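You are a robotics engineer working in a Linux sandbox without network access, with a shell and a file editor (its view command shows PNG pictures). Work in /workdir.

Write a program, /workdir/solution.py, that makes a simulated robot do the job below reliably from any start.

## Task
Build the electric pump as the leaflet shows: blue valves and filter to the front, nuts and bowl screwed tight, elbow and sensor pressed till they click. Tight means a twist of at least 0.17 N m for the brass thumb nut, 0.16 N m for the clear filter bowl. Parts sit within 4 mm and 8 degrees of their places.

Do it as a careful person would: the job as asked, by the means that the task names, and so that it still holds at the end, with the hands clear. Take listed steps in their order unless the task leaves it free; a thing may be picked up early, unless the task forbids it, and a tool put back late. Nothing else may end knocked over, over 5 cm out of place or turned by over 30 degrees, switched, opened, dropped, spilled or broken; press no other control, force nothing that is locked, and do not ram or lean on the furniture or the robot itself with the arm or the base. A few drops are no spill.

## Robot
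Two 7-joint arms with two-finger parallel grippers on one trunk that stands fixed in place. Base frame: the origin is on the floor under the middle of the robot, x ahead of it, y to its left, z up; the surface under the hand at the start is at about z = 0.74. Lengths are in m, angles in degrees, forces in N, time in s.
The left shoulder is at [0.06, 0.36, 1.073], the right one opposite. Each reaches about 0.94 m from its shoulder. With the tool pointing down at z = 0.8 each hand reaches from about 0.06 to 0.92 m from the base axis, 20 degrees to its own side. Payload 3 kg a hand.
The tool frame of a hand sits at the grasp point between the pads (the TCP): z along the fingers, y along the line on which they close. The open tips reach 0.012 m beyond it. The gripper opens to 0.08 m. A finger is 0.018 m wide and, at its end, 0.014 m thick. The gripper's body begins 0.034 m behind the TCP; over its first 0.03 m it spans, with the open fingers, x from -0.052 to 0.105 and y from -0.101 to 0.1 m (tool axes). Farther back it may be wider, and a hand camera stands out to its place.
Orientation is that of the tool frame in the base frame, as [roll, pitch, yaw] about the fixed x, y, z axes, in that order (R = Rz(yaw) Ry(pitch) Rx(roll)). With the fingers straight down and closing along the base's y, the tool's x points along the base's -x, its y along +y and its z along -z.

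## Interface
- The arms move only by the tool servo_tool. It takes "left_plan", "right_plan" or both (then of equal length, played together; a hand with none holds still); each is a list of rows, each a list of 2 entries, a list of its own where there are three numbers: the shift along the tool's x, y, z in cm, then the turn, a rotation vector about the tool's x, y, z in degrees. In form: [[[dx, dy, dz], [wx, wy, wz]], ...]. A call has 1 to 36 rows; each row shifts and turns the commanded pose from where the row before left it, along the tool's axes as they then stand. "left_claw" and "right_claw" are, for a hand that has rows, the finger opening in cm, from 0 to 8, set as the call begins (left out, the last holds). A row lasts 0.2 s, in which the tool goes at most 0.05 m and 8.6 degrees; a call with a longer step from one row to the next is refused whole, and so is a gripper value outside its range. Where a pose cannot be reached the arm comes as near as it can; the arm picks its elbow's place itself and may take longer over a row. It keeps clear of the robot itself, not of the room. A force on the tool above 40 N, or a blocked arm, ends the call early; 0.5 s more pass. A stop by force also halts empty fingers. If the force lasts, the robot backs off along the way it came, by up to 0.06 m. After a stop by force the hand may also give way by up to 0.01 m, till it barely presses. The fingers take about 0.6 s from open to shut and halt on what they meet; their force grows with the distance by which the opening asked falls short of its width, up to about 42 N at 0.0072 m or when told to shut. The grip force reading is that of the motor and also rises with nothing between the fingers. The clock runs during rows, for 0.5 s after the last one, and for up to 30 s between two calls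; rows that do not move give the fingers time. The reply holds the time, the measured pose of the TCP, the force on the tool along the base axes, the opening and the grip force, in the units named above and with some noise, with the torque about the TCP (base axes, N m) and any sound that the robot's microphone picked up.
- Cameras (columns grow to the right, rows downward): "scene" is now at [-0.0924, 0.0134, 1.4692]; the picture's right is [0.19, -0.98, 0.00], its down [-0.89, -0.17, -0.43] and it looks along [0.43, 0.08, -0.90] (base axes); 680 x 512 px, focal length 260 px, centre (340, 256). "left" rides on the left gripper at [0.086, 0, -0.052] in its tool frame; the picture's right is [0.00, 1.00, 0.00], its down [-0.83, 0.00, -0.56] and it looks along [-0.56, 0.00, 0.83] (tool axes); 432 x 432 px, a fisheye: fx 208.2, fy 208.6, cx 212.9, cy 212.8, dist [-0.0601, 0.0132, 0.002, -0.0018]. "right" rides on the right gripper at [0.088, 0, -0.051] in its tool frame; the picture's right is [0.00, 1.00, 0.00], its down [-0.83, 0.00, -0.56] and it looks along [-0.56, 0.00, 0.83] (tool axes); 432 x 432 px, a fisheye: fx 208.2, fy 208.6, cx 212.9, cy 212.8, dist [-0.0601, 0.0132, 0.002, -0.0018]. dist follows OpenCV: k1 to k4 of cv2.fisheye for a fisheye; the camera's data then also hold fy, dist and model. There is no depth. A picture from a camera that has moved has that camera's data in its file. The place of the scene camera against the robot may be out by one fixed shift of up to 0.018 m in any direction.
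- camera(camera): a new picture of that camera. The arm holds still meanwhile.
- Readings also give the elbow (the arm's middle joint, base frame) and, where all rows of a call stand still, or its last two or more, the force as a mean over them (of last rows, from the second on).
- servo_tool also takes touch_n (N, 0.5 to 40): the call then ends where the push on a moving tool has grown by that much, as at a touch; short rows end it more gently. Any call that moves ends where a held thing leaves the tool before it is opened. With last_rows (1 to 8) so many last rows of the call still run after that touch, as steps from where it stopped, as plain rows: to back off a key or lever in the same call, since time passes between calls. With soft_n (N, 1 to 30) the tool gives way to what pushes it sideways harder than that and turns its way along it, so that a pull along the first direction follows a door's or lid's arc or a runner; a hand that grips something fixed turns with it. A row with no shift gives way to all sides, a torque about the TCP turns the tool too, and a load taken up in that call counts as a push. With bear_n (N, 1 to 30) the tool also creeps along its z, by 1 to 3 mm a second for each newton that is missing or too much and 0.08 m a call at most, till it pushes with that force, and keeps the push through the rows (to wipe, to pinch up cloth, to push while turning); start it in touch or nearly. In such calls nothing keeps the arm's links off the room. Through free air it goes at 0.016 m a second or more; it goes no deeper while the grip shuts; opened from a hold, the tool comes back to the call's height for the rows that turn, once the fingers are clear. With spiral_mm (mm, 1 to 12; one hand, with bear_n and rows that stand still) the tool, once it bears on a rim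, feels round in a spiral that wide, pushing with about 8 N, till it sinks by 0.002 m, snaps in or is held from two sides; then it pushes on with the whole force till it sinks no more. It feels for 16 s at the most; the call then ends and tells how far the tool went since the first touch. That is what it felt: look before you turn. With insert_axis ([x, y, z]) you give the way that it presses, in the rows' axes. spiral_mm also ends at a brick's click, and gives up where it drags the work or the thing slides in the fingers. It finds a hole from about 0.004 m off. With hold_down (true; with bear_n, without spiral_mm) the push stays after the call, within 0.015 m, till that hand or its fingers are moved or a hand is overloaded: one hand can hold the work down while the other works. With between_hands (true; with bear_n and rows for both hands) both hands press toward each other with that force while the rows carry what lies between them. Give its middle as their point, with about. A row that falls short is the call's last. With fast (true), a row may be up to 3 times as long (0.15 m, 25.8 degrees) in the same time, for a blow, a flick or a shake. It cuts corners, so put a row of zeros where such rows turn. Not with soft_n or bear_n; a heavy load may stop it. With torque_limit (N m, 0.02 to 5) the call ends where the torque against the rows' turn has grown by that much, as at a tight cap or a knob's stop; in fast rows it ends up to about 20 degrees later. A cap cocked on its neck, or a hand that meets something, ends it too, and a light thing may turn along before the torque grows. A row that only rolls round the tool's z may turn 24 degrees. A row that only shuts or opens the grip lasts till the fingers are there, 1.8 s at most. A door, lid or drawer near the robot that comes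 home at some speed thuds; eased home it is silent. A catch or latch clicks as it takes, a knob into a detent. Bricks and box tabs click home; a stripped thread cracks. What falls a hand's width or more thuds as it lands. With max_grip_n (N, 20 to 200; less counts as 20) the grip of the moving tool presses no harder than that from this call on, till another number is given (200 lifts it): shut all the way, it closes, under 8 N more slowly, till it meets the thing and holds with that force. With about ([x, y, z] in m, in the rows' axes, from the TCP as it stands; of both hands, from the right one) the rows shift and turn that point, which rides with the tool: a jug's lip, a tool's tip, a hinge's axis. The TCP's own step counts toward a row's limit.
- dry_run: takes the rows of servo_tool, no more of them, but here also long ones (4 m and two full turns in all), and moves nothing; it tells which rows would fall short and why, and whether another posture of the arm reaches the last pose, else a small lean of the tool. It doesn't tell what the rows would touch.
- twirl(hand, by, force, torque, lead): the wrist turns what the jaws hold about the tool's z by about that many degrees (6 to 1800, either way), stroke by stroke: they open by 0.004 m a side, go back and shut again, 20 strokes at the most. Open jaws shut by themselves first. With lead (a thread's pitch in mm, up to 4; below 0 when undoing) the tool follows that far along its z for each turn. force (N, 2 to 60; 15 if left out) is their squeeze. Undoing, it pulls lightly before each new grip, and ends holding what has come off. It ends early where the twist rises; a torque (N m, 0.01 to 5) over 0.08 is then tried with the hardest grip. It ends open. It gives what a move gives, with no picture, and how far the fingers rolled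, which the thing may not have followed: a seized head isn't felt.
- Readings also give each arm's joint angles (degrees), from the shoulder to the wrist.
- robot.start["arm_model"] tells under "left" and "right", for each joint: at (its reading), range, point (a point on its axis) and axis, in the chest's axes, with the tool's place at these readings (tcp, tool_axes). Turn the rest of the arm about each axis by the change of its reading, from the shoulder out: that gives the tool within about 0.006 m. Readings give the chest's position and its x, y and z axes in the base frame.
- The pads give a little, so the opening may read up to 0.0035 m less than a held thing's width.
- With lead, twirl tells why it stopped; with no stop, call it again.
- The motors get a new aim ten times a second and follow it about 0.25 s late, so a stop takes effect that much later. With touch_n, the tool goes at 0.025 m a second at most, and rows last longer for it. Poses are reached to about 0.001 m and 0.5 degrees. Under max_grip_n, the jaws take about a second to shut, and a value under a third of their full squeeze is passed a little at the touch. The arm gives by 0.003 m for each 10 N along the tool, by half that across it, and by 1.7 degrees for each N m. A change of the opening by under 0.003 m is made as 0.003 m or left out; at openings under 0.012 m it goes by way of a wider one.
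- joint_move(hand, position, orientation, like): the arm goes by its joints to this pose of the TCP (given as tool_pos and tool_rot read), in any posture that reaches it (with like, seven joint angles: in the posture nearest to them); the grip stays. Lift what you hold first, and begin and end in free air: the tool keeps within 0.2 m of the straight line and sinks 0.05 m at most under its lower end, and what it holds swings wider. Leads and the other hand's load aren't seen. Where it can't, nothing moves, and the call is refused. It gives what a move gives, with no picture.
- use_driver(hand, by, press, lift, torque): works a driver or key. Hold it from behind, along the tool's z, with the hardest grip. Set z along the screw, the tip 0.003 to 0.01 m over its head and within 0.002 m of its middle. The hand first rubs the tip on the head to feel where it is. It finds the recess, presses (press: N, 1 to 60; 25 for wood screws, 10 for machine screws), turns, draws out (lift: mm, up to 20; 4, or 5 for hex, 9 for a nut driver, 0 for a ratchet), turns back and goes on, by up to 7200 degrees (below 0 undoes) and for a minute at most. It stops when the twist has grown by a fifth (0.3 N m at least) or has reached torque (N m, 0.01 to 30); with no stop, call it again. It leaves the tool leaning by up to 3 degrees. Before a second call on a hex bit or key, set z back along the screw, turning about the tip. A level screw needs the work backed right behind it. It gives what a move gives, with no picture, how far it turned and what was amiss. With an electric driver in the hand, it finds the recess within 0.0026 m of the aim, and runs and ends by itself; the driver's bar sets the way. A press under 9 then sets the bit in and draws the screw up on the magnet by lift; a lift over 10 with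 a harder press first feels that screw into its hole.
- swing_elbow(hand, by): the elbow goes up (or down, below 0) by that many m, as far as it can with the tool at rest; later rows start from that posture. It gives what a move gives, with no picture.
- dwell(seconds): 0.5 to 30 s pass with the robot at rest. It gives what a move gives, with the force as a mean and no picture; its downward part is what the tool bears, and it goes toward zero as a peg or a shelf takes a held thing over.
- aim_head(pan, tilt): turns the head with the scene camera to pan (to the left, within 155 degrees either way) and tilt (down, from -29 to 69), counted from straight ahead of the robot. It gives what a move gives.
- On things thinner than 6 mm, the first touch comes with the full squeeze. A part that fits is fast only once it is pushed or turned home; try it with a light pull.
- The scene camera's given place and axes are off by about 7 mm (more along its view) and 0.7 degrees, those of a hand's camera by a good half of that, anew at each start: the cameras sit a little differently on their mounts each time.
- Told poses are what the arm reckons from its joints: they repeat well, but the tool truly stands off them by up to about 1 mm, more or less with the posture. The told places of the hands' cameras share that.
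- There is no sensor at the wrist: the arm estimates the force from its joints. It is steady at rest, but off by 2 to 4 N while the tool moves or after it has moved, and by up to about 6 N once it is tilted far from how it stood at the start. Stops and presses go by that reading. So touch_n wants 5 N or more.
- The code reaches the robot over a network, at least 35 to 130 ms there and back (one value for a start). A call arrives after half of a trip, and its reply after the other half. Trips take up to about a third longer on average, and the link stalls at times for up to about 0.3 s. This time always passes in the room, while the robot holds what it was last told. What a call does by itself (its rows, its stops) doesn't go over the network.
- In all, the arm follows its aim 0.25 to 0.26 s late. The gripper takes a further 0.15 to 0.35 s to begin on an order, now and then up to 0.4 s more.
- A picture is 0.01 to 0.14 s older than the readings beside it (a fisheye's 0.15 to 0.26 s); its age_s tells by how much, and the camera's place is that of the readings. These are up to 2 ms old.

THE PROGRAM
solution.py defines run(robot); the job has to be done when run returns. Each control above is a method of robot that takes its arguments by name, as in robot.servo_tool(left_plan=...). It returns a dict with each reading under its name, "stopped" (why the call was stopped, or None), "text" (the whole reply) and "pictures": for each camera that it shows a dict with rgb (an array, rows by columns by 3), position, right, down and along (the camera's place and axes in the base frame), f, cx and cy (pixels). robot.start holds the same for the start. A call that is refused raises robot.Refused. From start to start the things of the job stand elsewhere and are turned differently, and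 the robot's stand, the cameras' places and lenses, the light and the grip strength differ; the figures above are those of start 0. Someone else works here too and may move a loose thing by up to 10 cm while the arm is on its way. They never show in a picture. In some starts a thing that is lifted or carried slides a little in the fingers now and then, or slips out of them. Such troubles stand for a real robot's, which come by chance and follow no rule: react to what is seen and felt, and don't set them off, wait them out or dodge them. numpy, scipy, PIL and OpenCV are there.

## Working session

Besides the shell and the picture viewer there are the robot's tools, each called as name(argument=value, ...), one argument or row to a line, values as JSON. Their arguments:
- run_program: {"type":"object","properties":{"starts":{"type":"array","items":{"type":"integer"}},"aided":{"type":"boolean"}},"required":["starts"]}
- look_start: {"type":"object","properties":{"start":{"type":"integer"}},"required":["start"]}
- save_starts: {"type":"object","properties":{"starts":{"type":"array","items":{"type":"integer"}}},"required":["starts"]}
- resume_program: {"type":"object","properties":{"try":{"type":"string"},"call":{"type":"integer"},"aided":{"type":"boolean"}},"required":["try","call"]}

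Start 0 reads:
t: 0.0
left_tool_pos: [0.5676, 0.1615, 1.1161]
left_tool_rot: [-180.0, 0.0, -179.9]
left_wrist_force: [0.0, 0.0, 0.0]
left_wrist_torque: [0.0, 0.0, 0.0]
left_width: 0.08
left_gripper_force: 0.0
left_joint angles: [16.0, -2.2, 5.3, 114.4, 0.2, 67.8, 21.3]
left_elbow: [0.1248, 0.3329, 1.3921]
right_tool_pos: [0.462, -0.265, 1.1548]
right_tool_rot: [-180.0, 0.0, -180.0]
right_wrist_force: [0.0, 0.0, 0.0]
right_wrist_torque: [0.0, 0.0, 0.0]
right_width: 0.08
right_gripper_force: 0.0
right_joint angles: [6.2, -26.6, 6.0, 133.0, 2.8, 73.5, 10.8]
right_elbow: [-0.0079, -0.3589, 1.3919]
chest position: [0.0001, 0.0003, 1.0731]
chest axes: [[1.0, 0.0004, 0.0], [-0.0004, 1.0, 0.0], [0.0, 0.0, 1.0]]
head pan, tilt: [10.7, 64.3]
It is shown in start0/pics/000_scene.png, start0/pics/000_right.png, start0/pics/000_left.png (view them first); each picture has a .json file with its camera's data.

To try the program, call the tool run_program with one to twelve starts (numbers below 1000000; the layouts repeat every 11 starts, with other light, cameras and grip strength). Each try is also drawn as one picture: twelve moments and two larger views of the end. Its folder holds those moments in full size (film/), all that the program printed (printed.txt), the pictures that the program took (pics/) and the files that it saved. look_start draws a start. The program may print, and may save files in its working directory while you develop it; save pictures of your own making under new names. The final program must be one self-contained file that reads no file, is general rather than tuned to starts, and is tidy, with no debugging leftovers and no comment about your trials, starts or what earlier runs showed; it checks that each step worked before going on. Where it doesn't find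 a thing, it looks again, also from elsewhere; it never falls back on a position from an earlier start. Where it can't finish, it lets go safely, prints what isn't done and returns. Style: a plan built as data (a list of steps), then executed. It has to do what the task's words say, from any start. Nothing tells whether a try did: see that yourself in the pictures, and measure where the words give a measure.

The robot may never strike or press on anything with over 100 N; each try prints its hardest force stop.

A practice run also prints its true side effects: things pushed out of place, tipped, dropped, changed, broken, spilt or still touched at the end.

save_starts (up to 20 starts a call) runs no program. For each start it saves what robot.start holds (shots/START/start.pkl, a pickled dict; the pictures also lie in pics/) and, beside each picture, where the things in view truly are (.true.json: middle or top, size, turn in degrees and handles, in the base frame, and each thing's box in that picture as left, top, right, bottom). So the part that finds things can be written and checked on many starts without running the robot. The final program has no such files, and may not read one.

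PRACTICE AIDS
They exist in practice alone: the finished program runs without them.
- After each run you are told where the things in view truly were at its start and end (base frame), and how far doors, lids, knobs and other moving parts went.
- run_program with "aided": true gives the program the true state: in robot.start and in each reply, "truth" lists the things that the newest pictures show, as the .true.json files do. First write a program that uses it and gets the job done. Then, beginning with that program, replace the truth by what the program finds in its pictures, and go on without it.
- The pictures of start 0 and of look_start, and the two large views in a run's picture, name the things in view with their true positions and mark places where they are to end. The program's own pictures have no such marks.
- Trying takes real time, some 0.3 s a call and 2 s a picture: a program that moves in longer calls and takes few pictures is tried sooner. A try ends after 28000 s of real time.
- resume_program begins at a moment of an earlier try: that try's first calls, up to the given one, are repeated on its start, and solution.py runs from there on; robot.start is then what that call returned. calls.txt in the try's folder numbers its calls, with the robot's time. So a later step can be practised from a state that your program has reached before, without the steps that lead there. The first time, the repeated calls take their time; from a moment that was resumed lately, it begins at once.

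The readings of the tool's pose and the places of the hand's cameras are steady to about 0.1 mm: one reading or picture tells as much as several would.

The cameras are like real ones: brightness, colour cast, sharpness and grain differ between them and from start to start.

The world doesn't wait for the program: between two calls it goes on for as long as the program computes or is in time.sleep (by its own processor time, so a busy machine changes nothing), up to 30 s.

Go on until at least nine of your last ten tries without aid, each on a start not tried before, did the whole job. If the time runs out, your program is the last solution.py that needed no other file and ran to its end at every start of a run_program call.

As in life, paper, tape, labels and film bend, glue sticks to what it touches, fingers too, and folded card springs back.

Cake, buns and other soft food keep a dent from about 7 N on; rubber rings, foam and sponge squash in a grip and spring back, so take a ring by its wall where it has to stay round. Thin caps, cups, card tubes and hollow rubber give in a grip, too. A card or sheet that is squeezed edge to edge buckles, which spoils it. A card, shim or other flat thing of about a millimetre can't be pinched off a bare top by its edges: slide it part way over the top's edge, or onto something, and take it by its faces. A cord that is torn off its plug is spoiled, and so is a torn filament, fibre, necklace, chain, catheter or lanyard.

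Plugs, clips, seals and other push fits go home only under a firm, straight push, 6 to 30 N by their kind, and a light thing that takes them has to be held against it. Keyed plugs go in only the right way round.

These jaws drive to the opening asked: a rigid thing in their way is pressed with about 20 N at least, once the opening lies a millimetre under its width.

```bash
cd /workdir; ls -laR . | head -50; nproc; free -g; python3 -c "import cv2, numpy, scipy; print(cv2.__version__, numpy.__version__, scipy.__version__)"; for f in start0/pics/*.json; do echo $f; cat $f; echo; done
```

```text
.:
total 16
drwxr-xr-x  4 agent agent 4096 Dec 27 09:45 .
drwxr-xr-x 22 root  root  4096 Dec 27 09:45 ..
drwxr-xr-x  2 agent agent 4096 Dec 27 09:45 pics
drwxr-xr-x  3 agent agent 4096 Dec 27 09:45 start0

./pics:
total 8
drwxr-xr-x 2 agent agent 4096 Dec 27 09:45 .
drwxr-xr-x 4 agent agent 4096 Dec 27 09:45 ..

./start0:
total 12
drwxr-xr-x 3 agent agent 4096 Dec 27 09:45 .
drwxr-xr-x 4 agent agent 4096 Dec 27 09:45 ..
drwxr-xr-x 2 agent agent 4096 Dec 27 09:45 pics

./start0/pics:
total 1000
drwxr-xr-x 2 agent agent   4096 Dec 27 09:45 .
drwxr-xr-x 3 agent agent   4096 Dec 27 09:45 ..
-rw-r--r-- 1 agent agent    271 Jan  1  1970 000_left.json
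-rw-r--r-- 1 agent agent 242553 Jan  1  1970 000_left.png
-rw-r--r-- 1 agent agent    273 Jan  1  1970 000_right.json
-rw-r--r-- 1 agent agent 256923 Jan  1  1970 000_right.png
-rw-r--r-- 1 agent agent    198 Jan  1  1970 000_scene.json
-rw-r--r-- 1 agent agent 497637 Jan  1  1970 000_scene.png
2
               total        used        free      shared  buff/cache   available
Mem:               3           0           3           0           0           3
Swap:              0           0           0
4.12.0 2.3.5 1.16.1
start0/pics/000_left.json
{"position": [0.4815, 0.1615, 1.1681], "right": [-0.0025, 1.0, 0.0015], "down": [0.8269, 0.0012, 0.5624], "along": [0.5624, 0.0027, -0.8269], "f": 208.2, "cx": 212.9, "cy": 212.8, "fy": 208.6, "dist": [-0.0601, 0.0132, 0.002, -0.0018], "model": "fisheye", "age_s": 0.186}
start0/pics/000_right.json
{"position": [0.3737, -0.2654, 1.2064], "right": [-0.0011, 1.0, 0.0018], "down": [0.8271, -0.0002, 0.5621], "along": [0.5621, 0.0021, -0.8271], "f": 208.2, "cx": 212.9, "cy": 212.8, "fy": 208.6, "dist": [-0.0601, 0.0132, 0.002, -0.0018], "model": "fisheye", "age_s": 0.208}
start0/pics/000_scene.json
{"position": [-0.0924, 0.0134, 1.4692], "right": [0.1858, -0.9826, 0.0], "down": [-0.8853, -0.1674, -0.4338], "along": [0.4263, 0.0806, -0.901], "f": 260.0, "cx": 340.0, "cy": 256.0, "age_s": 0.038}
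```

View /workdir/start0/pics/000_scene.png

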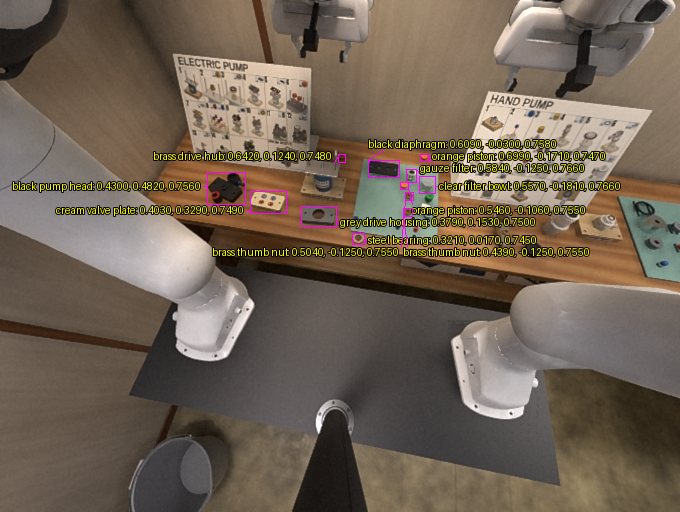

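View /workdir/start0/pics/000_right.png

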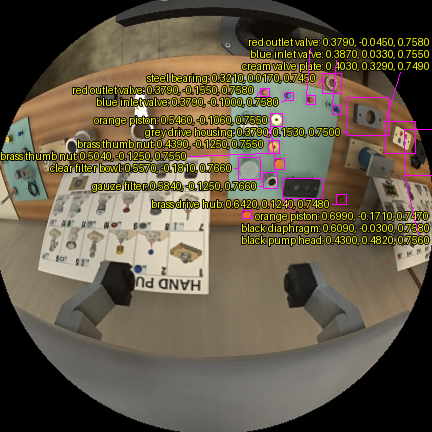

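View /workdir/start0/pics/000_left.png

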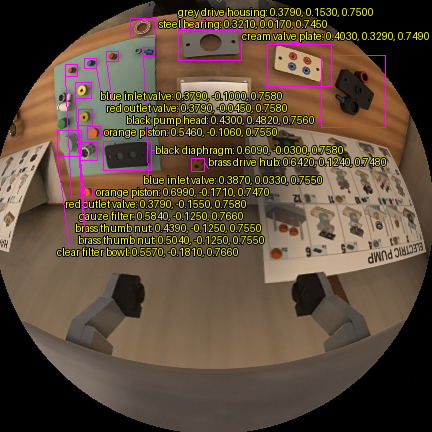

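save_starts(
  starts=[0,1,2,3,4,5,6,7,8,9,10],
)

```text
shots/0: start.pkl, pics/000_scene.true.json, pics/000_right.true.json, pics/000_left.true.json
shots/1: start.pkl, pics/000_scene.true.json, pics/000_right.true.json, pics/000_left.true.json
shots/2: start.pkl, pics/000_scene.true.json, pics/000_right.true.json, pics/000_left.true.json
shots/3: start.pkl, pics/000_scene.true.json, pics/000_right.true.json, pics/000_left.true.json
shots/4: start.pkl, pics/000_scene.true.json, pics/000_right.true.json, pics/000_left.true.json
shots/5: start.pkl, pics/000_scene.true.json, pics/000_right.true.json, pics/000_left.true.json
shots/6: start.pkl, pics/000_scene.true.json, pics/000_right.true.json, pics/000_left.true.json
shots/7: start.pkl, pics/000_scene.true.json, pics/000_right.true.json, pics/000_left.true.json
shots/8: start.pkl, pics/000_scene.true.json, pics/000_right.true.json, pics/000_left.true.json
shots/9: start.pkl, pics/000_scene.true.json, pics/000_right.true.json, pics/000_left.true.json
shots/10: start.pkl, pics/000_scene.true.json, pics/000_right.true.json, pics/000_left.true.json
```

```bash
cd /workdir; ls -R shots/0; cat shots/0/pics/000_scene.true.json; echo; cat shots/0/pics/000_left.true.json; echo; python3 -c "
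import pickle
d=pickle.load(open('shots/0/start.pkl','rb'))
for k,v in d.items():
    if k=='pictures':
        for c,p in v.items(): print(c,{a:(b if a!='rgb' else b.shape) for a,b in p.items()})
    else: print(k,':',v)
"
```

```text
shots/0:
pics
start.pkl

shots/0/pics:
000_left.json
000_left.png
000_left.true.json
000_right.json
000_right.png
000_right.true.json
000_scene.json
000_scene.png
000_scene.true.json
{"time_s": 0.0, "things": [{"name": "brass drive hub", "centre": [0.642, 0.124, 0.748], "size": [0.027, 0.027, 0.017], "yaw": -164.0, "tilt": 0, "foot_top_z": [0.74, 0.757], "box": [338, 154, 345, 162]}, {"name": "steel bearing", "centre": [0.321, 0.017, 0.745], "size": [0.035, 0.035, 0.011], "yaw": 134.0, "tilt": 0, "foot_top_z": [0.74, 0.751], "box": [352, 233, 364, 244]}, {"name": "grey drive housing", "centre": [0.379, 0.153, 0.75], "size": [0.104, 0.056, 0.02], "yaw": 95.0, "tilt": 0, "foot_top_z": [0.74, 0.76], "box": [301, 206, 336, 226]}, {"name": "black diaphragm", "centre": [0.609, -0.03, 0.758], "size": [0.104, 0.056, 0.005], "yaw": -90.0, "tilt": 0, "foot_top_z": [0.756, 0.761], "box": [368, 160, 399, 177]}, {"name": "orange piston", "centre": [0.699, -0.171, 0.747], "size": [0.024, 0.024, 0.015], "yaw": -136.0, "tilt": 0, "foot_top_z": [0.74, 0.755], "box": [420, 154, 428, 161]}, {"name": "orange piston", "centre": [0.546, -0.106, 0.755], "size": [0.024, 0.024, 0.015], "yaw": -2.0, "tilt": 0, "foot_top_z": [0.748, 0.763], "box": [400, 182, 408, 189]}, {"name": "cream valve plate", "centre": [0.403, 0.329, 0.749], "size": [0.104, 0.056, 0.018], "yaw": 86.0, "tilt": 0, "foot_top_z": [0.74, 0.758], "box": [250, 191, 286, 213]}, {"name": "blue inlet valve", "centre": [0.387, 0.033, 0.755], "size": [0.016, 0.016, 0.017], "yaw": -26.0, "tilt": 101, "foot_top_z":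 [0.743, 0.768]}, {"name": "blue inlet valve", "centre": [0.379, -0.1, 0.758], "size": [0.016, 0.016, 0.017], "yaw": -90.0, "tilt": 0, "foot_top_z": [0.75, 0.767]}, {"name": "red outlet valve", "centre": [0.379, -0.045, 0.758], "size": [0.016, 0.016, 0.017], "yaw": -90.0, "tilt": 0, "foot_top_z": [0.75, 0.767]}, {"name": "red outlet valve", "centre": [0.379, -0.155, 0.758], "size": [0.016, 0.016, 0.017], "yaw": -90.0, "tilt": 0, "foot_top_z": [0.75, 0.767]}, {"name": "black pump head", "centre": [0.43, 0.482, 0.756], "size": [0.104, 0.125, 0.032], "yaw": 70.0, "tilt": 0, "foot_top_z": [0.74, 0.772], "box": [207, 172, 245, 204]}, {"name": "gauze filter", "centre": [0.584, -0.125, 0.766], "size": [0.025, 0.025, 0.036], "yaw": -90.0, "tilt": 0, "foot_top_z": [0.748, 0.784], "box": [406, 169, 416, 182]}, {"name": "brass thumb nut", "centre": [0.439, -0.125, 0.755], "size": [0.025, 0.025, 0.015], "yaw": -90.0, "tilt": 0, "foot_top_z": [0.748, 0.763], "box": [403, 208, 412, 216]}, {"name": "brass thumb nut", "centre": [0.504, -0.125, 0.755], "size": [0.025, 0.025, 0.015], "yaw": -90.0, "tilt": 0, "foot_top_z": [0.748, 0.763], "box": [405, 192, 413, 200]}, {"name": "clear filter bowl", "centre": [0.557, -0.181, 0.766], "size": [0.043, 0.043, 0.036], "yaw": -16.0, "tilt": 0, "foot_top_z": [0.748, 0.784], "box": [419, 176, 435, 193]}]}
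{"time_s": 0.0, "things": [{"name": "brass drive hub", "centre": [0.642, 0.124, 0.748], "size": [0.027, 0.027, 0.017], "yaw": -164.0, "tilt": 0, "foot_top_z": [0.74, 0.757], "box": [191, 158, 204, 171]}, {"name": "steel bearing", "centre": [0.321, 0.017, 0.745], "size": [0.035, 0.035, 0.011], "yaw": 134.0, "tilt": 0, "foot_top_z": [0.74, 0.751], "box": [130, 18, 155, 37]}, {"name": "grey drive housing", "centre": [0.379, 0.153, 0.75], "size": [0.104, 0.056, 0.02], "yaw": 95.0, "tilt": 0, "foot_top_z": [0.74, 0.76], "box": [178, 30, 241, 60]}, {"name": "black diaphragm", "centre": [0.609, -0.03, 0.758], "size": [0.104, 0.056, 0.005], "yaw": -90.0, "tilt": 0, "foot_top_z": [0.756, 0.761], "box": [103, 141, 151, 170]}, {"name": "orange piston", "centre": [0.699, -0.171, 0.747], "size": [0.024, 0.024, 0.015], "yaw": -136.0, "tilt": 0, "foot_top_z": [0.74, 0.755], "box": [83, 187, 92, 197]}, {"name": "orange piston", "centre": [0.546, -0.106, 0.755], "size": [0.024, 0.024, 0.015], "yaw": -2.0, "tilt": 0, "foot_top_z": [0.748, 0.763], "box": [87, 126, 100, 139]}, {"name": "cream valve plate", "centre": [0.403, 0.329, 0.749], "size": [0.104, 0.056, 0.018], "yaw": 86.0, "tilt": 0, "foot_top_z": [0.74, 0.758], "box": [267, 44, 331, 86]}, {"name": "blue inlet valve", "centre": [0.387, 0.033, 0.755], "size": [0.016, 0.016, 0.017], "yaw": -26.0, "tilt": 101, "foot_top_z": [0.743, 0.768], "box": [143, 47, 154, 56]}, {"name": "blue inlet valve", "centre": [0.379, -0.1, 0.758], "size": [0.016, 0.016, 0.017], "yaw": -90.0, "tilt": 0, "foot_top_z": [0.75, 0.767], "box": [84, 58, 96, 68]}, {"name": "red outlet valve", "centre": [0.379, -0.045, 0.758], "size": [0.016, 0.016, 0.017], "yaw": -90.0, "tilt": 0, "foot_top_z": [0.75, 0.767], "box": [106, 51, 118, 61]}, {"name": "red outlet valve",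 "centre": [0.379, -0.155, 0.758], "size": [0.016, 0.016, 0.017], "yaw": -90.0, "tilt": 0, "foot_top_z": [0.75, 0.767], "box": [65, 64, 77, 76]}, {"name": "black pump head", "centre": [0.43, 0.482, 0.756], "size": [0.104, 0.125, 0.032], "yaw": 70.0, "tilt": 0, "foot_top_z": [0.74, 0.772], "box": [321, 55, 385, 127]}, {"name": "gauze filter", "centre": [0.584, -0.125, 0.766], "size": [0.025, 0.025, 0.036], "yaw": -90.0, "tilt": 0, "foot_top_z": [0.748, 0.784], "box": [79, 142, 97, 160]}, {"name": "brass thumb nut", "centre": [0.439, -0.125, 0.755], "size": [0.025, 0.025, 0.015], "yaw": -90.0, "tilt": 0, "foot_top_z": [0.748, 0.763], "box": [75, 82, 91, 98]}, {"name": "brass thumb nut", "centre": [0.504, -0.125, 0.755], "size": [0.025, 0.025, 0.015], "yaw": -90.0, "tilt": 0, "foot_top_z": [0.748, 0.763], "box": [78, 109, 92, 125]}, {"name": "clear filter bowl", "centre": [0.557, -0.181, 0.766], "size": [0.043, 0.043, 0.036], "yaw": -16.0, "tilt": 0, "foot_top_z": [0.748, 0.784], "box": [57, 130, 81, 156]}]}
stopped : None
text : t: 0.0
left_tool_pos: [0.5676, 0.1615, 1.1161]
left_tool_rot: [-180.0, 0.0, -179.9]
left_wrist_force: [0.0, 0.0, 0.0]
left_wrist_torque: [0.0, 0.0, 0.0]
left_width: 0.08
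left_gripper_force: 0.0
left_joint angles: [16.0, -2.2, 5.3, 114.4, 0.2, 67.8, 21.3]
left_elbow: [0.1248, 0.3329, 1.3921]
right_tool_pos: [0.462, -0.265, 1.1548]
right_tool_rot: [-180.0, 0.0, -180.0]
right_wrist_force: [0.0, 0.0, 0.0]
right_wrist_torque: [0.0, 0.0, 0.0]
right_width: 0.08
right_gripper_force: 0.0
right_joint angles: [6.2, -26.6, 6.0, 133.0, 2.8, 73.5, 10.8]
right_elbow: [-0.0079, -0.3589, 1.3919]
chest position: [0.0001, 0.0003, 1.0731]
chest axes: [[1.0, 0.0004, 0.0], [-0.0004, 1.0, 0.0], [0.0, 0.0, 1.0]]
head pan, tilt: [10.7, 64.3]
t : 0.0
left_tool_pos : [0.5676, 0.1615, 1.1161]
left_tool_rot : [-180.0, 0.0, -179.9]
left_wrist_force : [0.0, 0.0, 0.0]
left_wrist_torque : [0.0, 0.0, 0.0]
left_width : 0.08
left_gripper_force : 0.0
left_joint angles : [16.0, -2.2, 5.3, 114.4, 0.2, 67.8, 21.3]
left_elbow : [0.1248, 0.3329, 1.3921]
right_tool_pos : [0.462, -0.265, 1.1548]
right_tool_rot : [-180.0, 0.0, -180.0]
right_wrist_force : [0.0, 0.0, 0.0]
right_wrist_torque : [0.0, 0.0, 0.0]
right_width : 0.08
right_gripper_force : 0.0
right_joint angles : [6.2, -26.6, 6.0, 133.0, 2.8, 73.5, 10.8]
right_elbow : [-0.0079, -0.3589, 1.3919]
chest position : [0.0001, 0.0003, 1.0731]
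chest axes : [[1.0, 0.0004, 0.0], [-0.0004, 1.0, 0.0], [0.0, 0.0, 1.0]]
head pan, tilt : [10.7, 64.3]
scene {'position': array([-0.0924,  0.0134,  1.4692]), 'right': array([ 0.1858, -0.9826,  0.    ]), 'down': array([-0.8853, -0.1674, -0.4338]), 'along': array([ 0.4263,  0.0806, -0.901 ]), 'f': 260.0, 'cx': 340.0, 'cy': 256.0, 'age_s': 0.038, 'rgb': (512, 680, 3)}
right {'position': array([ 0.3737, -0.2654,  1.2064]), 'right': array([-0.0011,  1.    ,  0.0018]), 'down': array([ 8.271e-01, -2.000e-04,  5.621e-01]), 'along': array([ 0.5621,  0.0021, -0.8271]), 'f': 208.2, 'cx': 212.9, 'cy': 212.8, 'fy': 208.6, 'dist': array([-0.0601,  0.0132,  0.002 , -0.0018]), 'model': 'fisheye', 'age_s': 0.208, 'rgb': (432, 432, 3)}
left {'position': array([0.4815, 0.1615, 1.1681]), 'right': array([-0.0025,  1.    ,  0.0015]), 'down': array([0.8269, 0.0012, 0.5624]), 'along': array([ 0.5624,  0.0027, -0.8269]), 'f': 208.2, 'cx': 212.9, 'cy': 212.8, 'fy': 208.6, 'dist': array([-0.0601,  0.0132,  0.002 , -0.0018]), 'model': 'fisheye', 'age_s': 0.186, 'rgb': (432, 432, 3)}
arm_model : {'left': {'at': [16.03, -2.16, 5.27, 114.38, 0.23, 67.79, 21.28], 'range': [[-164.0, 164.0], [-99.0, 99.0], [-164.0, 164.0], [6.0, 174.0], [-164.0, 164.0], [-33.0, 179.0], [-209.0, 119.0]], 'point': [[0.06, 0.36, 0.0], [0.06, 0.36, 0.0], [0.0486, 0.3633, 0.3158], [0.1254, 0.3333, 0.3189], [0.4857, 0.1931, 0.25], [0.4857, 0.1931, 0.25], [0.5677, 0.1613, 0.143]], 'axis': [[0.0, 0.0, -1.0], [0.2761, 0.9611, 0.0], [0.0362, -0.0104, -0.9993], [0.3632, 0.9317, 0.0035], [-0.863, 0.335, 0.3782], [0.3617, 0.9323, -0.0003], [0.0003, 0.0002, 1.0]], 'slides': [False, False, False, False, False, False, False], 'tcp': [0.5677, 0.1613, 0.043], 'tool_axes': [[-1.0, -0.0013, 0.0003], [-0.0013, 1.0, -0.0002], [-0.0003, -0.0002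, -1.0]]}, 'right': {'at': [6.2, -26.56, 6.01, 133.01, 2.81, 73.48, 10.77], 'range': [[-164.0, 164.0], [-99.0, 99.0], [-164.0, 164.0], [6.0, 174.0], [-164.0, 164.0], [-33.0, 179.0], [-209.0, 119.0]], 'point': [[0.06, -0.36, 0.0], [0.06, -0.36, 0.0], [-0.0805, -0.3753, 0.2827], [-0.0084, -0.3588, 0.3193], [0.3755, -0.2816, 0.2889], [0.3755, -0.2816, 0.2889], [0.4618, -0.2651, 0.1818]], 'axis': [[0.0, 0.0, 1.0], [-0.108, 0.9941, 0.0], [-0.4445, -0.0483, 0.8945], [-0.2005, 0.9786, -0.0468], [0.9416, 0.1793, -0.285], [-0.187, 0.9824, 0.0003], [-0.0007, 0.0001, -1.0]], 'slides': [False, False, False, False, False, False, False], 'tcp': [0.4618, -0.2651, 0.0818], 'tool_axes': [[-1.0, -0.0001, 0.0007], [-0.0001, 1.0, 0.0001], [-0.0007, 0.0001, -1.0]]}}
```

```bash
cd /workdir; python3 -c "
import json,pickle
for s in range(11):
    d=pickle.load(open(f'shots/{s}/start.pkl','rb'))
    print('== start',s, d['left_tool_pos'], d['right_tool_pos'], d['head pan, tilt'], d['pictures']['scene']['position'], d['pictures']['scene']['f'],d['chest position'])
    seen={}
    for c in ['scene','left','right']:
        for t in json.load(open(f'shots/{s}/pics/000_{c}.true.json'))['things']:
            seen[(t['name'],tuple(t['centre']))]=t
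    for k,t in sorted(seen.items()):
        print('  ',t['name'],t['centre'],t['yaw'],t['tilt'],t['foot_top_z'], {a:b for a,b in t.items() if a not in ('name','centre','yaw','tilt','foot_top_z','box','size')} or '')
"
python3 -c "
import cv2,numpy as np
ims=[cv2.imread(f'/workdir/shots/{s}/pics/000_scene.png') for s in range(11)]
ims.append(np.zeros_like(ims[0]))
ims=[i[:330] for i in ims]
cv2.imwrite('/workdir/pics/m1.png',np.vstack([np.hstack(ims[i*2:i*2+2]) for i in range(3)]))
cv2.imwrite('/workdir/pics/m2.png',np.vstack([np.hstack(ims[i*2:i*2+2]) for i in range(3,6)]))
"
```

```text
== start 0 [0.5676, 0.1615, 1.1161] [0.462, -0.265, 1.1548] [10.7, 64.3] [-0.0924  0.0134  1.4692] 260.0 [0.0001, 0.0003, 1.0731]
   black diaphragm [0.609, -0.03, 0.758] -90.0 0 [0.756, 0.761] 
   black pump head [0.43, 0.482, 0.756] 70.0 0 [0.74, 0.772] 
   blue inlet valve [0.379, -0.1, 0.758] -90.0 0 [0.75, 0.767] 
   blue inlet valve [0.387, 0.033, 0.755] -26.0 101 [0.743, 0.768] 
   brass drive hub [0.642, 0.124, 0.748] -164.0 0 [0.74, 0.757] 
   brass thumb nut [0.439, -0.125, 0.755] -90.0 0 [0.748, 0.763] 
   brass thumb nut [0.504, -0.125, 0.755] -90.0 0 [0.748, 0.763] 
   clear filter bowl [0.557, -0.181, 0.766] -16.0 0 [0.748, 0.784] 
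   cream valve plate [0.403, 0.329, 0.749] 86.0 0 [0.74, 0.758] 
   gauze filter [0.584, -0.125, 0.766] -90.0 0 [0.748, 0.784] 
   grey drive housing [0.379, 0.153, 0.75] 95.0 0 [0.74, 0.76] 
   orange piston [0.546, -0.106, 0.755] -2.0 0 [0.748, 0.763] 
   orange piston [0.699, -0.171, 0.747] -136.0 0 [0.74, 0.755] 
   red outlet valve [0.379, -0.155, 0.758] -90.0 0 [0.75, 0.767] 
   red outlet valve [0.379, -0.045, 0.758] -90.0 0 [0.75, 0.767] 
   steel bearing [0.321, 0.017, 0.745] 134.0 0 [0.74, 0.751] 
== start 1 [0.4806, 0.2001, 1.1365] [0.5708, -0.2221, 1.0976] [7.6, 44.0] [-0.064   0.0134  1.5002] 333.0 [-0.0, 0.0002, 1.0729]
   black diaphragm [0.847, 0.014, 0.758] -90.0 0 [0.756, 0.761] 
   black pump head [0.625, 0.609, 0.756] 151.0 0 [0.74, 0.772] 
   blue inlet valve [0.617, -0.057, 0.758] -90.0 0 [0.75, 0.767] 
   blue inlet valve [0.617, 0.053, 0.758] -90.0 0 [0.75, 0.767] 
   brass drive hub [0.586, 0.16, 0.748] 25.0 0 [0.74, 0.757] 
   brass thumb nut [0.677, -0.082, 0.755] -90.0 0 [0.748, 0.763] 
   brass thumb nut [0.742, -0.082, 0.755] -90.0 0 [0.748, 0.763] 
   clear filter bowl [0.86, -0.156, 0.766] 158.0 0 [0.748, 0.784] 
   cream valve plate [0.674, 0.391, 0.749] -99.0 0 [0.74, 0.758] 
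   gauze filter [0.822, -0.081, 0.766] -90.0 0 [0.748, 0.784] 
   grey drive housing [0.571, 0.257, 0.75] 33.0 0 [0.74, 0.76] 
   orange piston [0.592, -0.149, 0.755] -127.0 0 [0.748, 0.763] 
   orange piston [0.609, -0.231, 0.747] 99.0 0 [0.74, 0.755] 
   red outlet valve [0.617, -0.112, 0.758] -90.0 0 [0.75, 0.767] 
   red outlet valve [0.617, -0.002, 0.758] -90.0 0 [0.75, 0.767] 
   steel bearing [0.85, 0.168, 0.745] 16.0 0 [0.74, 0.751] 
== start 2 [0.6865, 0.1342, 1.0682] [0.6049, -0.305, 1.1568] [5.9, 42.9] [-0.0625  0.0104  1.5022] 351.5 [0.0001, 0.0, 1.0729]
   black diaphragm [0.888, -0.056, 0.758] -87.0 0 [0.756, 0.761] 
   black pump head [0.66, 0.429, 0.756] 57.0 0 [0.74, 0.772] 
   blue inlet valve [0.645, -0.047, 0.757] -18.0 0 [0.748, 0.765] 
   blue inlet valve [0.656, -0.122, 0.757] -55.0 0 [0.748, 0.765] 
   brass drive hub [0.682, 0.057, 0.748] 71.0 0 [0.74, 0.757] 
   brass thumb nut [0.724, -0.161, 0.755] -87.0 0 [0.748, 0.763] 
   brass thumb nut [0.789, -0.157, 0.755] -87.0 0 [0.748, 0.763] 
   clear filter bowl [0.897, -0.216, 0.766] -87.0 0 [0.748, 0.784] 
   cream valve plate [0.647, 0.285, 0.749] 20.0 0 [0.74, 0.758] 
   gauze filter [0.869, -0.152, 0.766] -87.0 0 [0.748, 0.784] 
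   grey drive housing [0.607, 0.136, 0.75] -107.0 0 [0.74, 0.76] 
   orange piston [0.634, -0.333, 0.747] 139.0 0 [0.74, 0.755] 
   orange piston [0.77, -0.038, 0.755] 137.0 0 [0.748, 0.763] 
   red outlet valve [0.659, -0.084, 0.758] -87.0 0 [0.75, 0.767] 
   red outlet valve [0.666, -0.194, 0.758] -87.0 0 [0.75, 0.767] 
   steel bearing [0.837, 0.069, 0.745] 149.0 0 [0.74, 0.751] 
== start 3 [0.4069, 0.0499, 1.0782] [0.4166, -0.3133, 1.1408] [8.2, 44.8] [-0.0651  0.0143  1.4988] 302.0 [0.0, 0.0001, 1.073]
   black diaphragm [0.809, -0.08, 0.758] -90.0 0 [0.756, 0.761] 
   black pump head [0.641, 0.535, 0.756] -16.0 0 [0.74, 0.772] 
   brass drive hub [0.657, -0.327, 0.748] 139.0 0 [0.74, 0.757] 
   brass thumb nut [0.639, -0.175, 0.755] -90.0 0 [0.748, 0.763] 
   brass thumb nut [0.704, -0.175, 0.755] -90.0 0 [0.748, 0.763] 
   clear filter bowl [0.809, -0.24, 0.766] -90.0 0 [0.748, 0.784] 
   cream valve plate [0.582, 0.089, 0.749] 154.0 0 [0.74, 0.758] 
   gauze filter [0.784, -0.175, 0.766] -90.0 0 [0.748, 0.784] 
   green pressure sensor [0.704, -0.24, 0.762] -90.0 0 [0.749, 0.776] 
   grey drive housing [0.61, 0.256, 0.75] -158.0 0 [0.74, 0.76] 
   orange piston [0.803, 0.073, 0.747] 99.0 0 [0.74, 0.755] 
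   steel bearing [0.902, -0.246, 0.745] 93.0 0 [0.74, 0.751] 
   white hose elbow [0.639, -0.25, 0.769] -90.0 0 [0.749, 0.789] 
== start 4 [0.622, 0.1674, 1.1147] [0.5749, -0.3786, 1.1282] [7.9, 46.6] [-0.0669  0.0135  1.4958] 334.0 [-0.0001, -0.0, 1.0729]
   black diaphragm [0.759, -0.03, 0.758] -90.0 0 [0.756, 0.761] 
   black pump head [0.61, 0.602, 0.756] 12.0 0 [0.74, 0.772] 
   blue inlet valve [0.529, -0.1, 0.758] -90.0 0 [0.75, 0.767] 
   blue inlet valve [0.545, 0.015, 0.757] 24.0 0 [0.748, 0.765] 
   brass drive hub [0.845, -0.149, 0.748] 114.0 0 [0.74, 0.757] 
   brass thumb nut [0.589, -0.125, 0.755] -90.0 0 [0.748, 0.763] 
   brass thumb nut [0.654, -0.125, 0.755] -90.0 0 [0.748, 0.763] 
   clear filter bowl [0.759, -0.19, 0.766] -90.0 0 [0.748, 0.784] 
   cream valve plate [0.619, 0.29, 0.749] -74.0 0 [0.74, 0.758] 
   gauze filter [0.734, -0.125, 0.766] -90.0 0 [0.748, 0.784] 
   grey drive housing [0.592, 0.45, 0.75] 138.0 0 [0.74, 0.76] 
   orange piston [0.482, 0.085, 0.747] 170.0 0 [0.74, 0.755] 
   orange piston [0.607, -0.045, 0.755] -34.0 0 [0.748, 0.763] 
   red outlet valve [0.529, -0.155, 0.758] -90.0 0 [0.75, 0.767] 
   red outlet valve [0.529, -0.045, 0.758] -90.0 0 [0.75, 0.767] 
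   steel bearing [0.551, 0.152, 0.745] -22.0 0 [0.74, 0.751] 
== start 5 [0.6316, 0.1141, 1.0788] [0.4538, -0.2459, 1.0878] [9.1, 45.3] [-0.0658  0.0157  1.498 ] 305.8 [0.0, 0.0001, 1.073]
   black diaphragm [0.84, -0.093, 0.758] -88.0 0 [0.756, 0.761] 
   black pump head [0.62, 0.551, 0.756] 47.0 0 [0.74, 0.772] 
   blue inlet valve [0.609, -0.06, 0.758] -88.0 0 [0.75, 0.767] 
   blue inlet valve [0.613, -0.17, 0.758] -88.0 0 [0.75, 0.767] 
   brass drive hub [0.597, -0.302, 0.754] 171.0 33 [0.738, 0.77] 
   brass thumb nut [0.674, -0.193, 0.755] -88.0 0 [0.748, 0.763] 
   brass thumb nut [0.74, -0.209, 0.755] -103.0 0 [0.748, 0.763] 
   clear filter bowl [0.845, -0.253, 0.766] -88.0 0 [0.748, 0.784] 
   cream valve plate [0.576, 0.106, 0.749] 136.0 0 [0.74, 0.758] 
   gauze filter [0.818, -0.189, 0.766] -88.0 0 [0.748, 0.784] 
   grey drive housing [0.668, 0.323, 0.75] -69.0 0 [0.74, 0.76] 
   orange piston [0.533, -0.085, 0.747] 67.0 0 [0.74, 0.755] 
   orange piston [0.792, 0.091, 0.747] -79.0 0 [0.74, 0.755] 
   red outlet valve [0.611, -0.115, 0.758] -88.0 0 [0.75, 0.767] 
   red outlet valve [0.614, -0.225, 0.758] -88.0 0 [0.75, 0.767] 
   steel bearing [0.761, -0.016, 0.752] -113.0 24 [0.738, 0.767] 
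== start 6 [0.5509, 0.1624, 1.1615] [0.5463, -0.2113, 1.0752] [8.2, 49.1] [-0.07    0.0135  1.4916] 297.3 [0.0, -0.0002, 1.0731]
   black diaphragm [0.709, -0.03, 0.758] -90.0 0 [0.756, 0.761] 
   black pump head [0.533, 0.528, 0.756] 15.0 0 [0.74, 0.772] 
   blue inlet valve [0.479, -0.1, 0.758] -90.0 0 [0.75, 0.767] 
   blue inlet valve [0.479, 0.01, 0.758] -90.0 0 [0.75, 0.767] 
   brass drive hub [0.445, 0.089, 0.748] -145.0 0 [0.74, 0.757] 
   brass thumb nut [0.539, -0.125, 0.755] -90.0 0 [0.748, 0.763] 
   brass thumb nut [0.604, -0.125, 0.755] -90.0 0 [0.748, 0.763] 
   clear filter bowl [0.709, -0.19, 0.766] -90.0 0 [0.748, 0.784] 
   cream valve plate [0.606, 0.344, 0.749] -89.0 0 [0.74, 0.758] 
   gauze filter [0.711, -0.117, 0.766] -25.0 0 [0.748, 0.784] 
   grey drive housing [0.486, 0.277, 0.75] -107.0 0 [0.74, 0.76] 
   orange piston [0.415, -0.006, 0.747] -176.0 0 [0.74, 0.755] 
   orange piston [0.587, -0.303, 0.747] -161.0 0 [0.74, 0.755] 
   red outlet valve [0.461, -0.029, 0.755] 43.0 101 [0.745, 0.766] 
   red outlet valve [0.479, -0.155, 0.758] -90.0 0 [0.75, 0.767] 
   steel bearing [0.796, -0.093, 0.745] -13.0 0 [0.74, 0.751] 
== start 7 [0.4805, 0.2161, 1.0774] [0.6352, -0.2266, 1.0945] [18.4, 53.8] [-0.0798  0.0279  1.484 ] 319.1 [0.0, 0.0002, 1.0731]
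   black diaphragm [0.601, -0.022, 0.758] -83.0 0 [0.756, 0.761] 
   black pump head [0.419, 0.575, 0.756] -6.0 0 [0.74, 0.772] 
   blue inlet valve [0.368, -0.009, 0.758] -83.0 0 [0.75, 0.767] 
   blue inlet valve [0.381, -0.118, 0.758] -83.0 0 [0.75, 0.767] 
   brass drive hub [0.5, 0.29, 0.748] 127.0 0 [0.74, 0.757] 
   brass thumb nut [0.452, -0.125, 0.755] 137.0 0 [0.748, 0.763] 
   brass thumb nut [0.508, -0.129, 0.755] -83.0 0 [0.748, 0.763] 
   clear filter bowl [0.62, -0.181, 0.766] -83.0 0 [0.748, 0.784] 
   cream valve plate [0.465, 0.394, 0.749] -107.0 0 [0.74, 0.758] 
   gauze filter [0.587, -0.119, 0.766] -83.0 0 [0.748, 0.784] 
   grey drive housing [0.347, 0.33, 0.75] -104.0 0 [0.74, 0.76] 
   orange piston [0.453, -0.025, 0.755] 152.0 0 [0.748, 0.763] 
   orange piston [0.592, 0.168, 0.747] 127.0 0 [0.74, 0.755] 
   red outlet valve [0.374, -0.063, 0.758] -83.0 0 [0.75, 0.767] 
   red outlet valve [0.385, -0.155, 0.757] 114.0 0 [0.748, 0.765] 
   steel bearing [0.368, 0.223, 0.745] -115.0 0 [0.74, 0.751] 
== start 8 [0.4813, 0.209, 1.1558] [0.5079, -0.1659, 1.1648] [25.9, 55.3] [-0.086   0.0378  1.4817] 350.1 [0.0001, -0.0001, 1.0731]
   black diaphragm [0.559, 0.02, 0.758] -90.0 0 [0.756, 0.761] 
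   black pump head [0.38, 0.56, 0.756] -166.0 0 [0.74, 0.772] 
   blue inlet valve [0.329, -0.05, 0.758] -90.0 0 [0.75, 0.767] 
   blue inlet valve [0.329, 0.06, 0.758] -90.0 0 [0.75, 0.767] 
   brass drive hub [0.528, 0.146, 0.748] 28.0 0 [0.74, 0.757] 
   brass thumb nut [0.389, -0.075, 0.755] -90.0 0 [0.748, 0.763] 
   brass thumb nut [0.454, -0.075, 0.755] -90.0 0 [0.748, 0.763] 
   clear filter bowl [0.559, -0.14, 0.766] -90.0 0 [0.748, 0.784] 
   cream valve plate [0.329, 0.355, 0.749] -124.0 0 [0.74, 0.758] 
   gauze filter [0.534, -0.075, 0.766] -90.0 0 [0.748, 0.784] 
   grey drive housing [0.315, 0.224, 0.75] -28.0 0 [0.74, 0.76] 
   orange piston [0.36, 0.117, 0.747] 97.0 0 [0.74, 0.755] 
   orange piston [0.652, -0.003, 0.747] -6.0 0 [0.74, 0.755] 
   red outlet valve [0.32, 0.028, 0.755] -179.0 101 [0.743, 0.768] 
   red outlet valve [0.329, -0.105, 0.758] -90.0 0 [0.75, 0.767] 
   steel bearing [0.266, 0.064, 0.745] 116.0 0 [0.74, 0.751] 
== start 9 [0.5739, 0.1785, 1.1675] [0.4518, -0.3442, 1.106] [8.7, 45.2] [-0.0656  0.0152  1.4981] 274.0 [0.0, 0.0, 1.0731]
   black diaphragm [0.804, -0.075, 0.758] -90.0 0 [0.756, 0.761] 
   black pump head [0.596, 0.484, 0.756] 86.0 0 [0.74, 0.772] 
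   blue inlet valve [0.56, -0.049, 0.757] 56.0 0 [0.748, 0.765] 
   blue inlet valve [0.574, -0.147, 0.758] -90.0 0 [0.75, 0.767] 
   brass drive hub [0.611, -0.366, 0.748] 145.0 0 [0.74, 0.757] 
   brass thumb nut [0.634, -0.171, 0.755] -90.0 0 [0.748, 0.763] 
   brass thumb nut [0.699, -0.171, 0.755] -90.0 0 [0.748, 0.763] 
   clear filter bowl [0.813, -0.224, 0.766] 111.0 0 [0.748, 0.784] 
   cream valve plate [0.828, 0.088, 0.749] 172.0 0 [0.74, 0.758] 
   gauze filter [0.779, -0.17, 0.766] -90.0 0 [0.748, 0.784] 
   grey drive housing [0.593, 0.34, 0.75] 42.0 0 [0.74, 0.76] 
   orange piston [0.552, -0.339, 0.747] -93.0 0 [0.74, 0.755] 
   orange piston [0.596, 0.183, 0.747] 38.0 0 [0.74, 0.755] 
   red outlet valve [0.574, -0.092, 0.758] -90.0 0 [0.75, 0.767] 
   red outlet valve [0.585, -0.224, 0.755] -25.0 101 [0.745, 0.766] 
   steel bearing [0.891, -0.139, 0.745] -169.0 0 [0.74, 0.751] 
== start 10 [0.6163, 0.1461, 1.1675] [0.5391, -0.2833, 1.1146] [11.7, 54.1] [-0.0775  0.0179  1.4835] 264.6 [-0.0001, -0.0, 1.0732]
   black diaphragm [0.624, -0.035, 0.758] -91.0 0 [0.756, 0.761] 
   black pump head [0.392, 0.465, 0.756] -168.0 0 [0.74, 0.772] 
   blue inlet valve [0.394, -0.103, 0.758] -91.0 0 [0.75, 0.767] 
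   blue inlet valve [0.395, 0.007, 0.758] -91.0 0 [0.75, 0.767] 
   brass drive hub [0.317, -0.227, 0.748] -152.0 0 [0.74, 0.757] 
   brass thumb nut [0.445, -0.143, 0.755] 96.0 0 [0.748, 0.763] 
   brass thumb nut [0.519, -0.129, 0.755] -91.0 0 [0.748, 0.763] 
   clear filter bowl [0.623, -0.195, 0.766] -91.0 0 [0.748, 0.784] 
   cream valve plate [0.335, 0.319, 0.749] 81.0 0 [0.74, 0.758] 
   gauze filter [0.591, -0.145, 0.766] 160.0 0 [0.748, 0.784] 
   grey drive housing [0.359, 0.169, 0.75] -74.0 0 [0.74, 0.76] 
   orange piston [0.625, 0.123, 0.747] -10.0 0 [0.74, 0.755] 
   orange piston [0.709, -0.07, 0.747] 114.0 0 [0.74, 0.755] 
   red outlet valve [0.393, -0.158, 0.758] -91.0 0 [0.75, 0.767] 
   red outlet valve [0.394, -0.048, 0.758] -91.0 0 [0.75, 0.767] 
   steel bearing [0.531, 0.01, 0.753] 106.0 0 [0.748, 0.759] 
```

View /workdir/pics/m1.png

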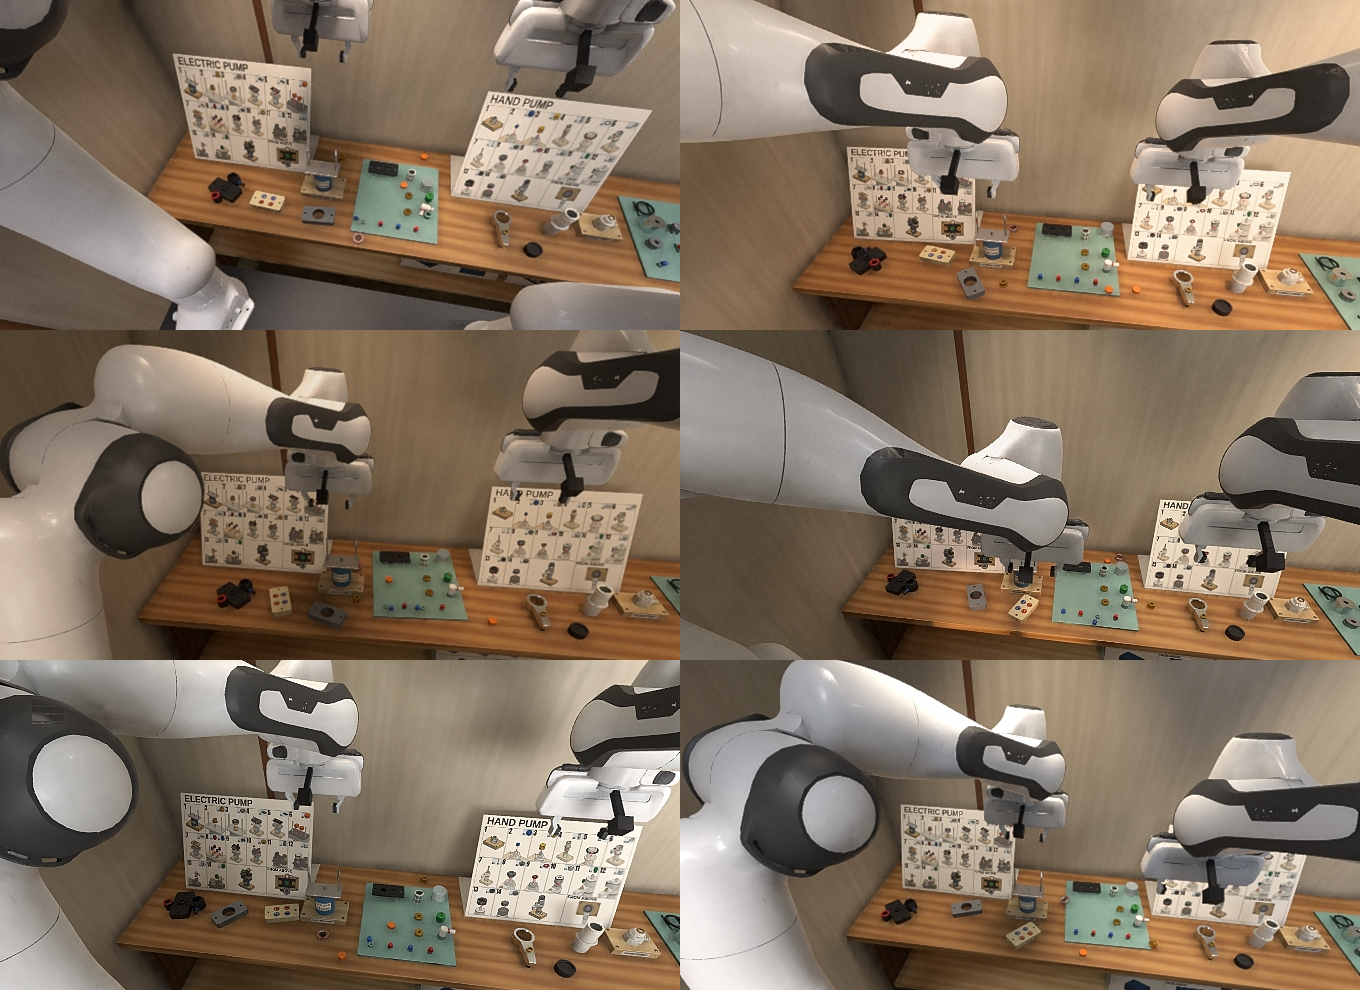

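View /workdir/pics/m2.png

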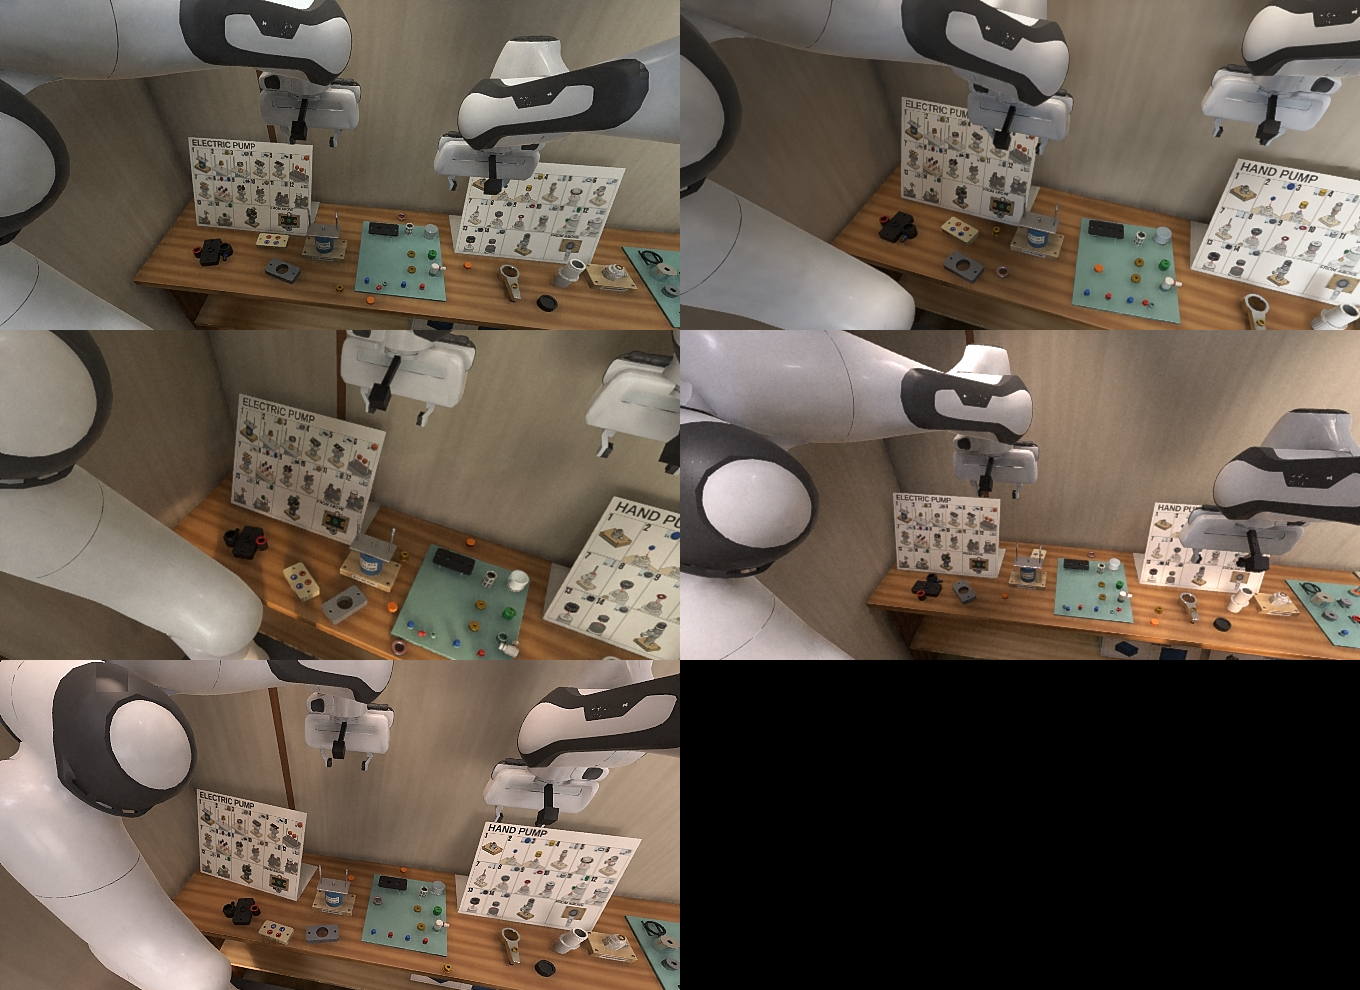

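look_start(
  start=1,
)

```text
t: 0.0
left_tool_pos: [0.4806, 0.2001, 1.1365]
left_tool_rot: [180.0, 0.0, -180.0]
left_wrist_force: [0.0, 0.0, 0.0]
left_wrist_torque: [0.0, 0.0, 0.0]
left_width: 0.0801
left_gripper_force: 0.0
left_joint angles: [11.9, -19.5, 8.0, 129.4, 2.8, 69.9, 18.5]
left_elbow: [0.03, 0.3551, 1.398]
right_tool_pos: [0.5708, -0.2221, 1.0976]
right_tool_rot: [-179.9, 0.1, -179.9]
right_wrist_force: [0.0, 0.0, 0.0]
right_wrist_torque: [0.0, 0.0, 0.0]
right_width: 0.0801
right_gripper_force: 0.0
right_joint angles: [9.9, -4.3, 5.1, 119.7, 0.3, 64.6, 14.8]
right_elbow: [0.1159, -0.3428, 1.3939]
chest position: [-0.0, 0.0002, 1.0729]
chest axes: [[1.0, 0.0004, 0.0], [-0.0004, 1.0, 0.0], [0.0, 0.0, 1.0]]
head pan, tilt: [7.6, 44.0]
pictures: runs/002_start1/pics/000_scene.png, runs/002_start1/pics/000_right.png, runs/002_start1/pics/000_left.png
```

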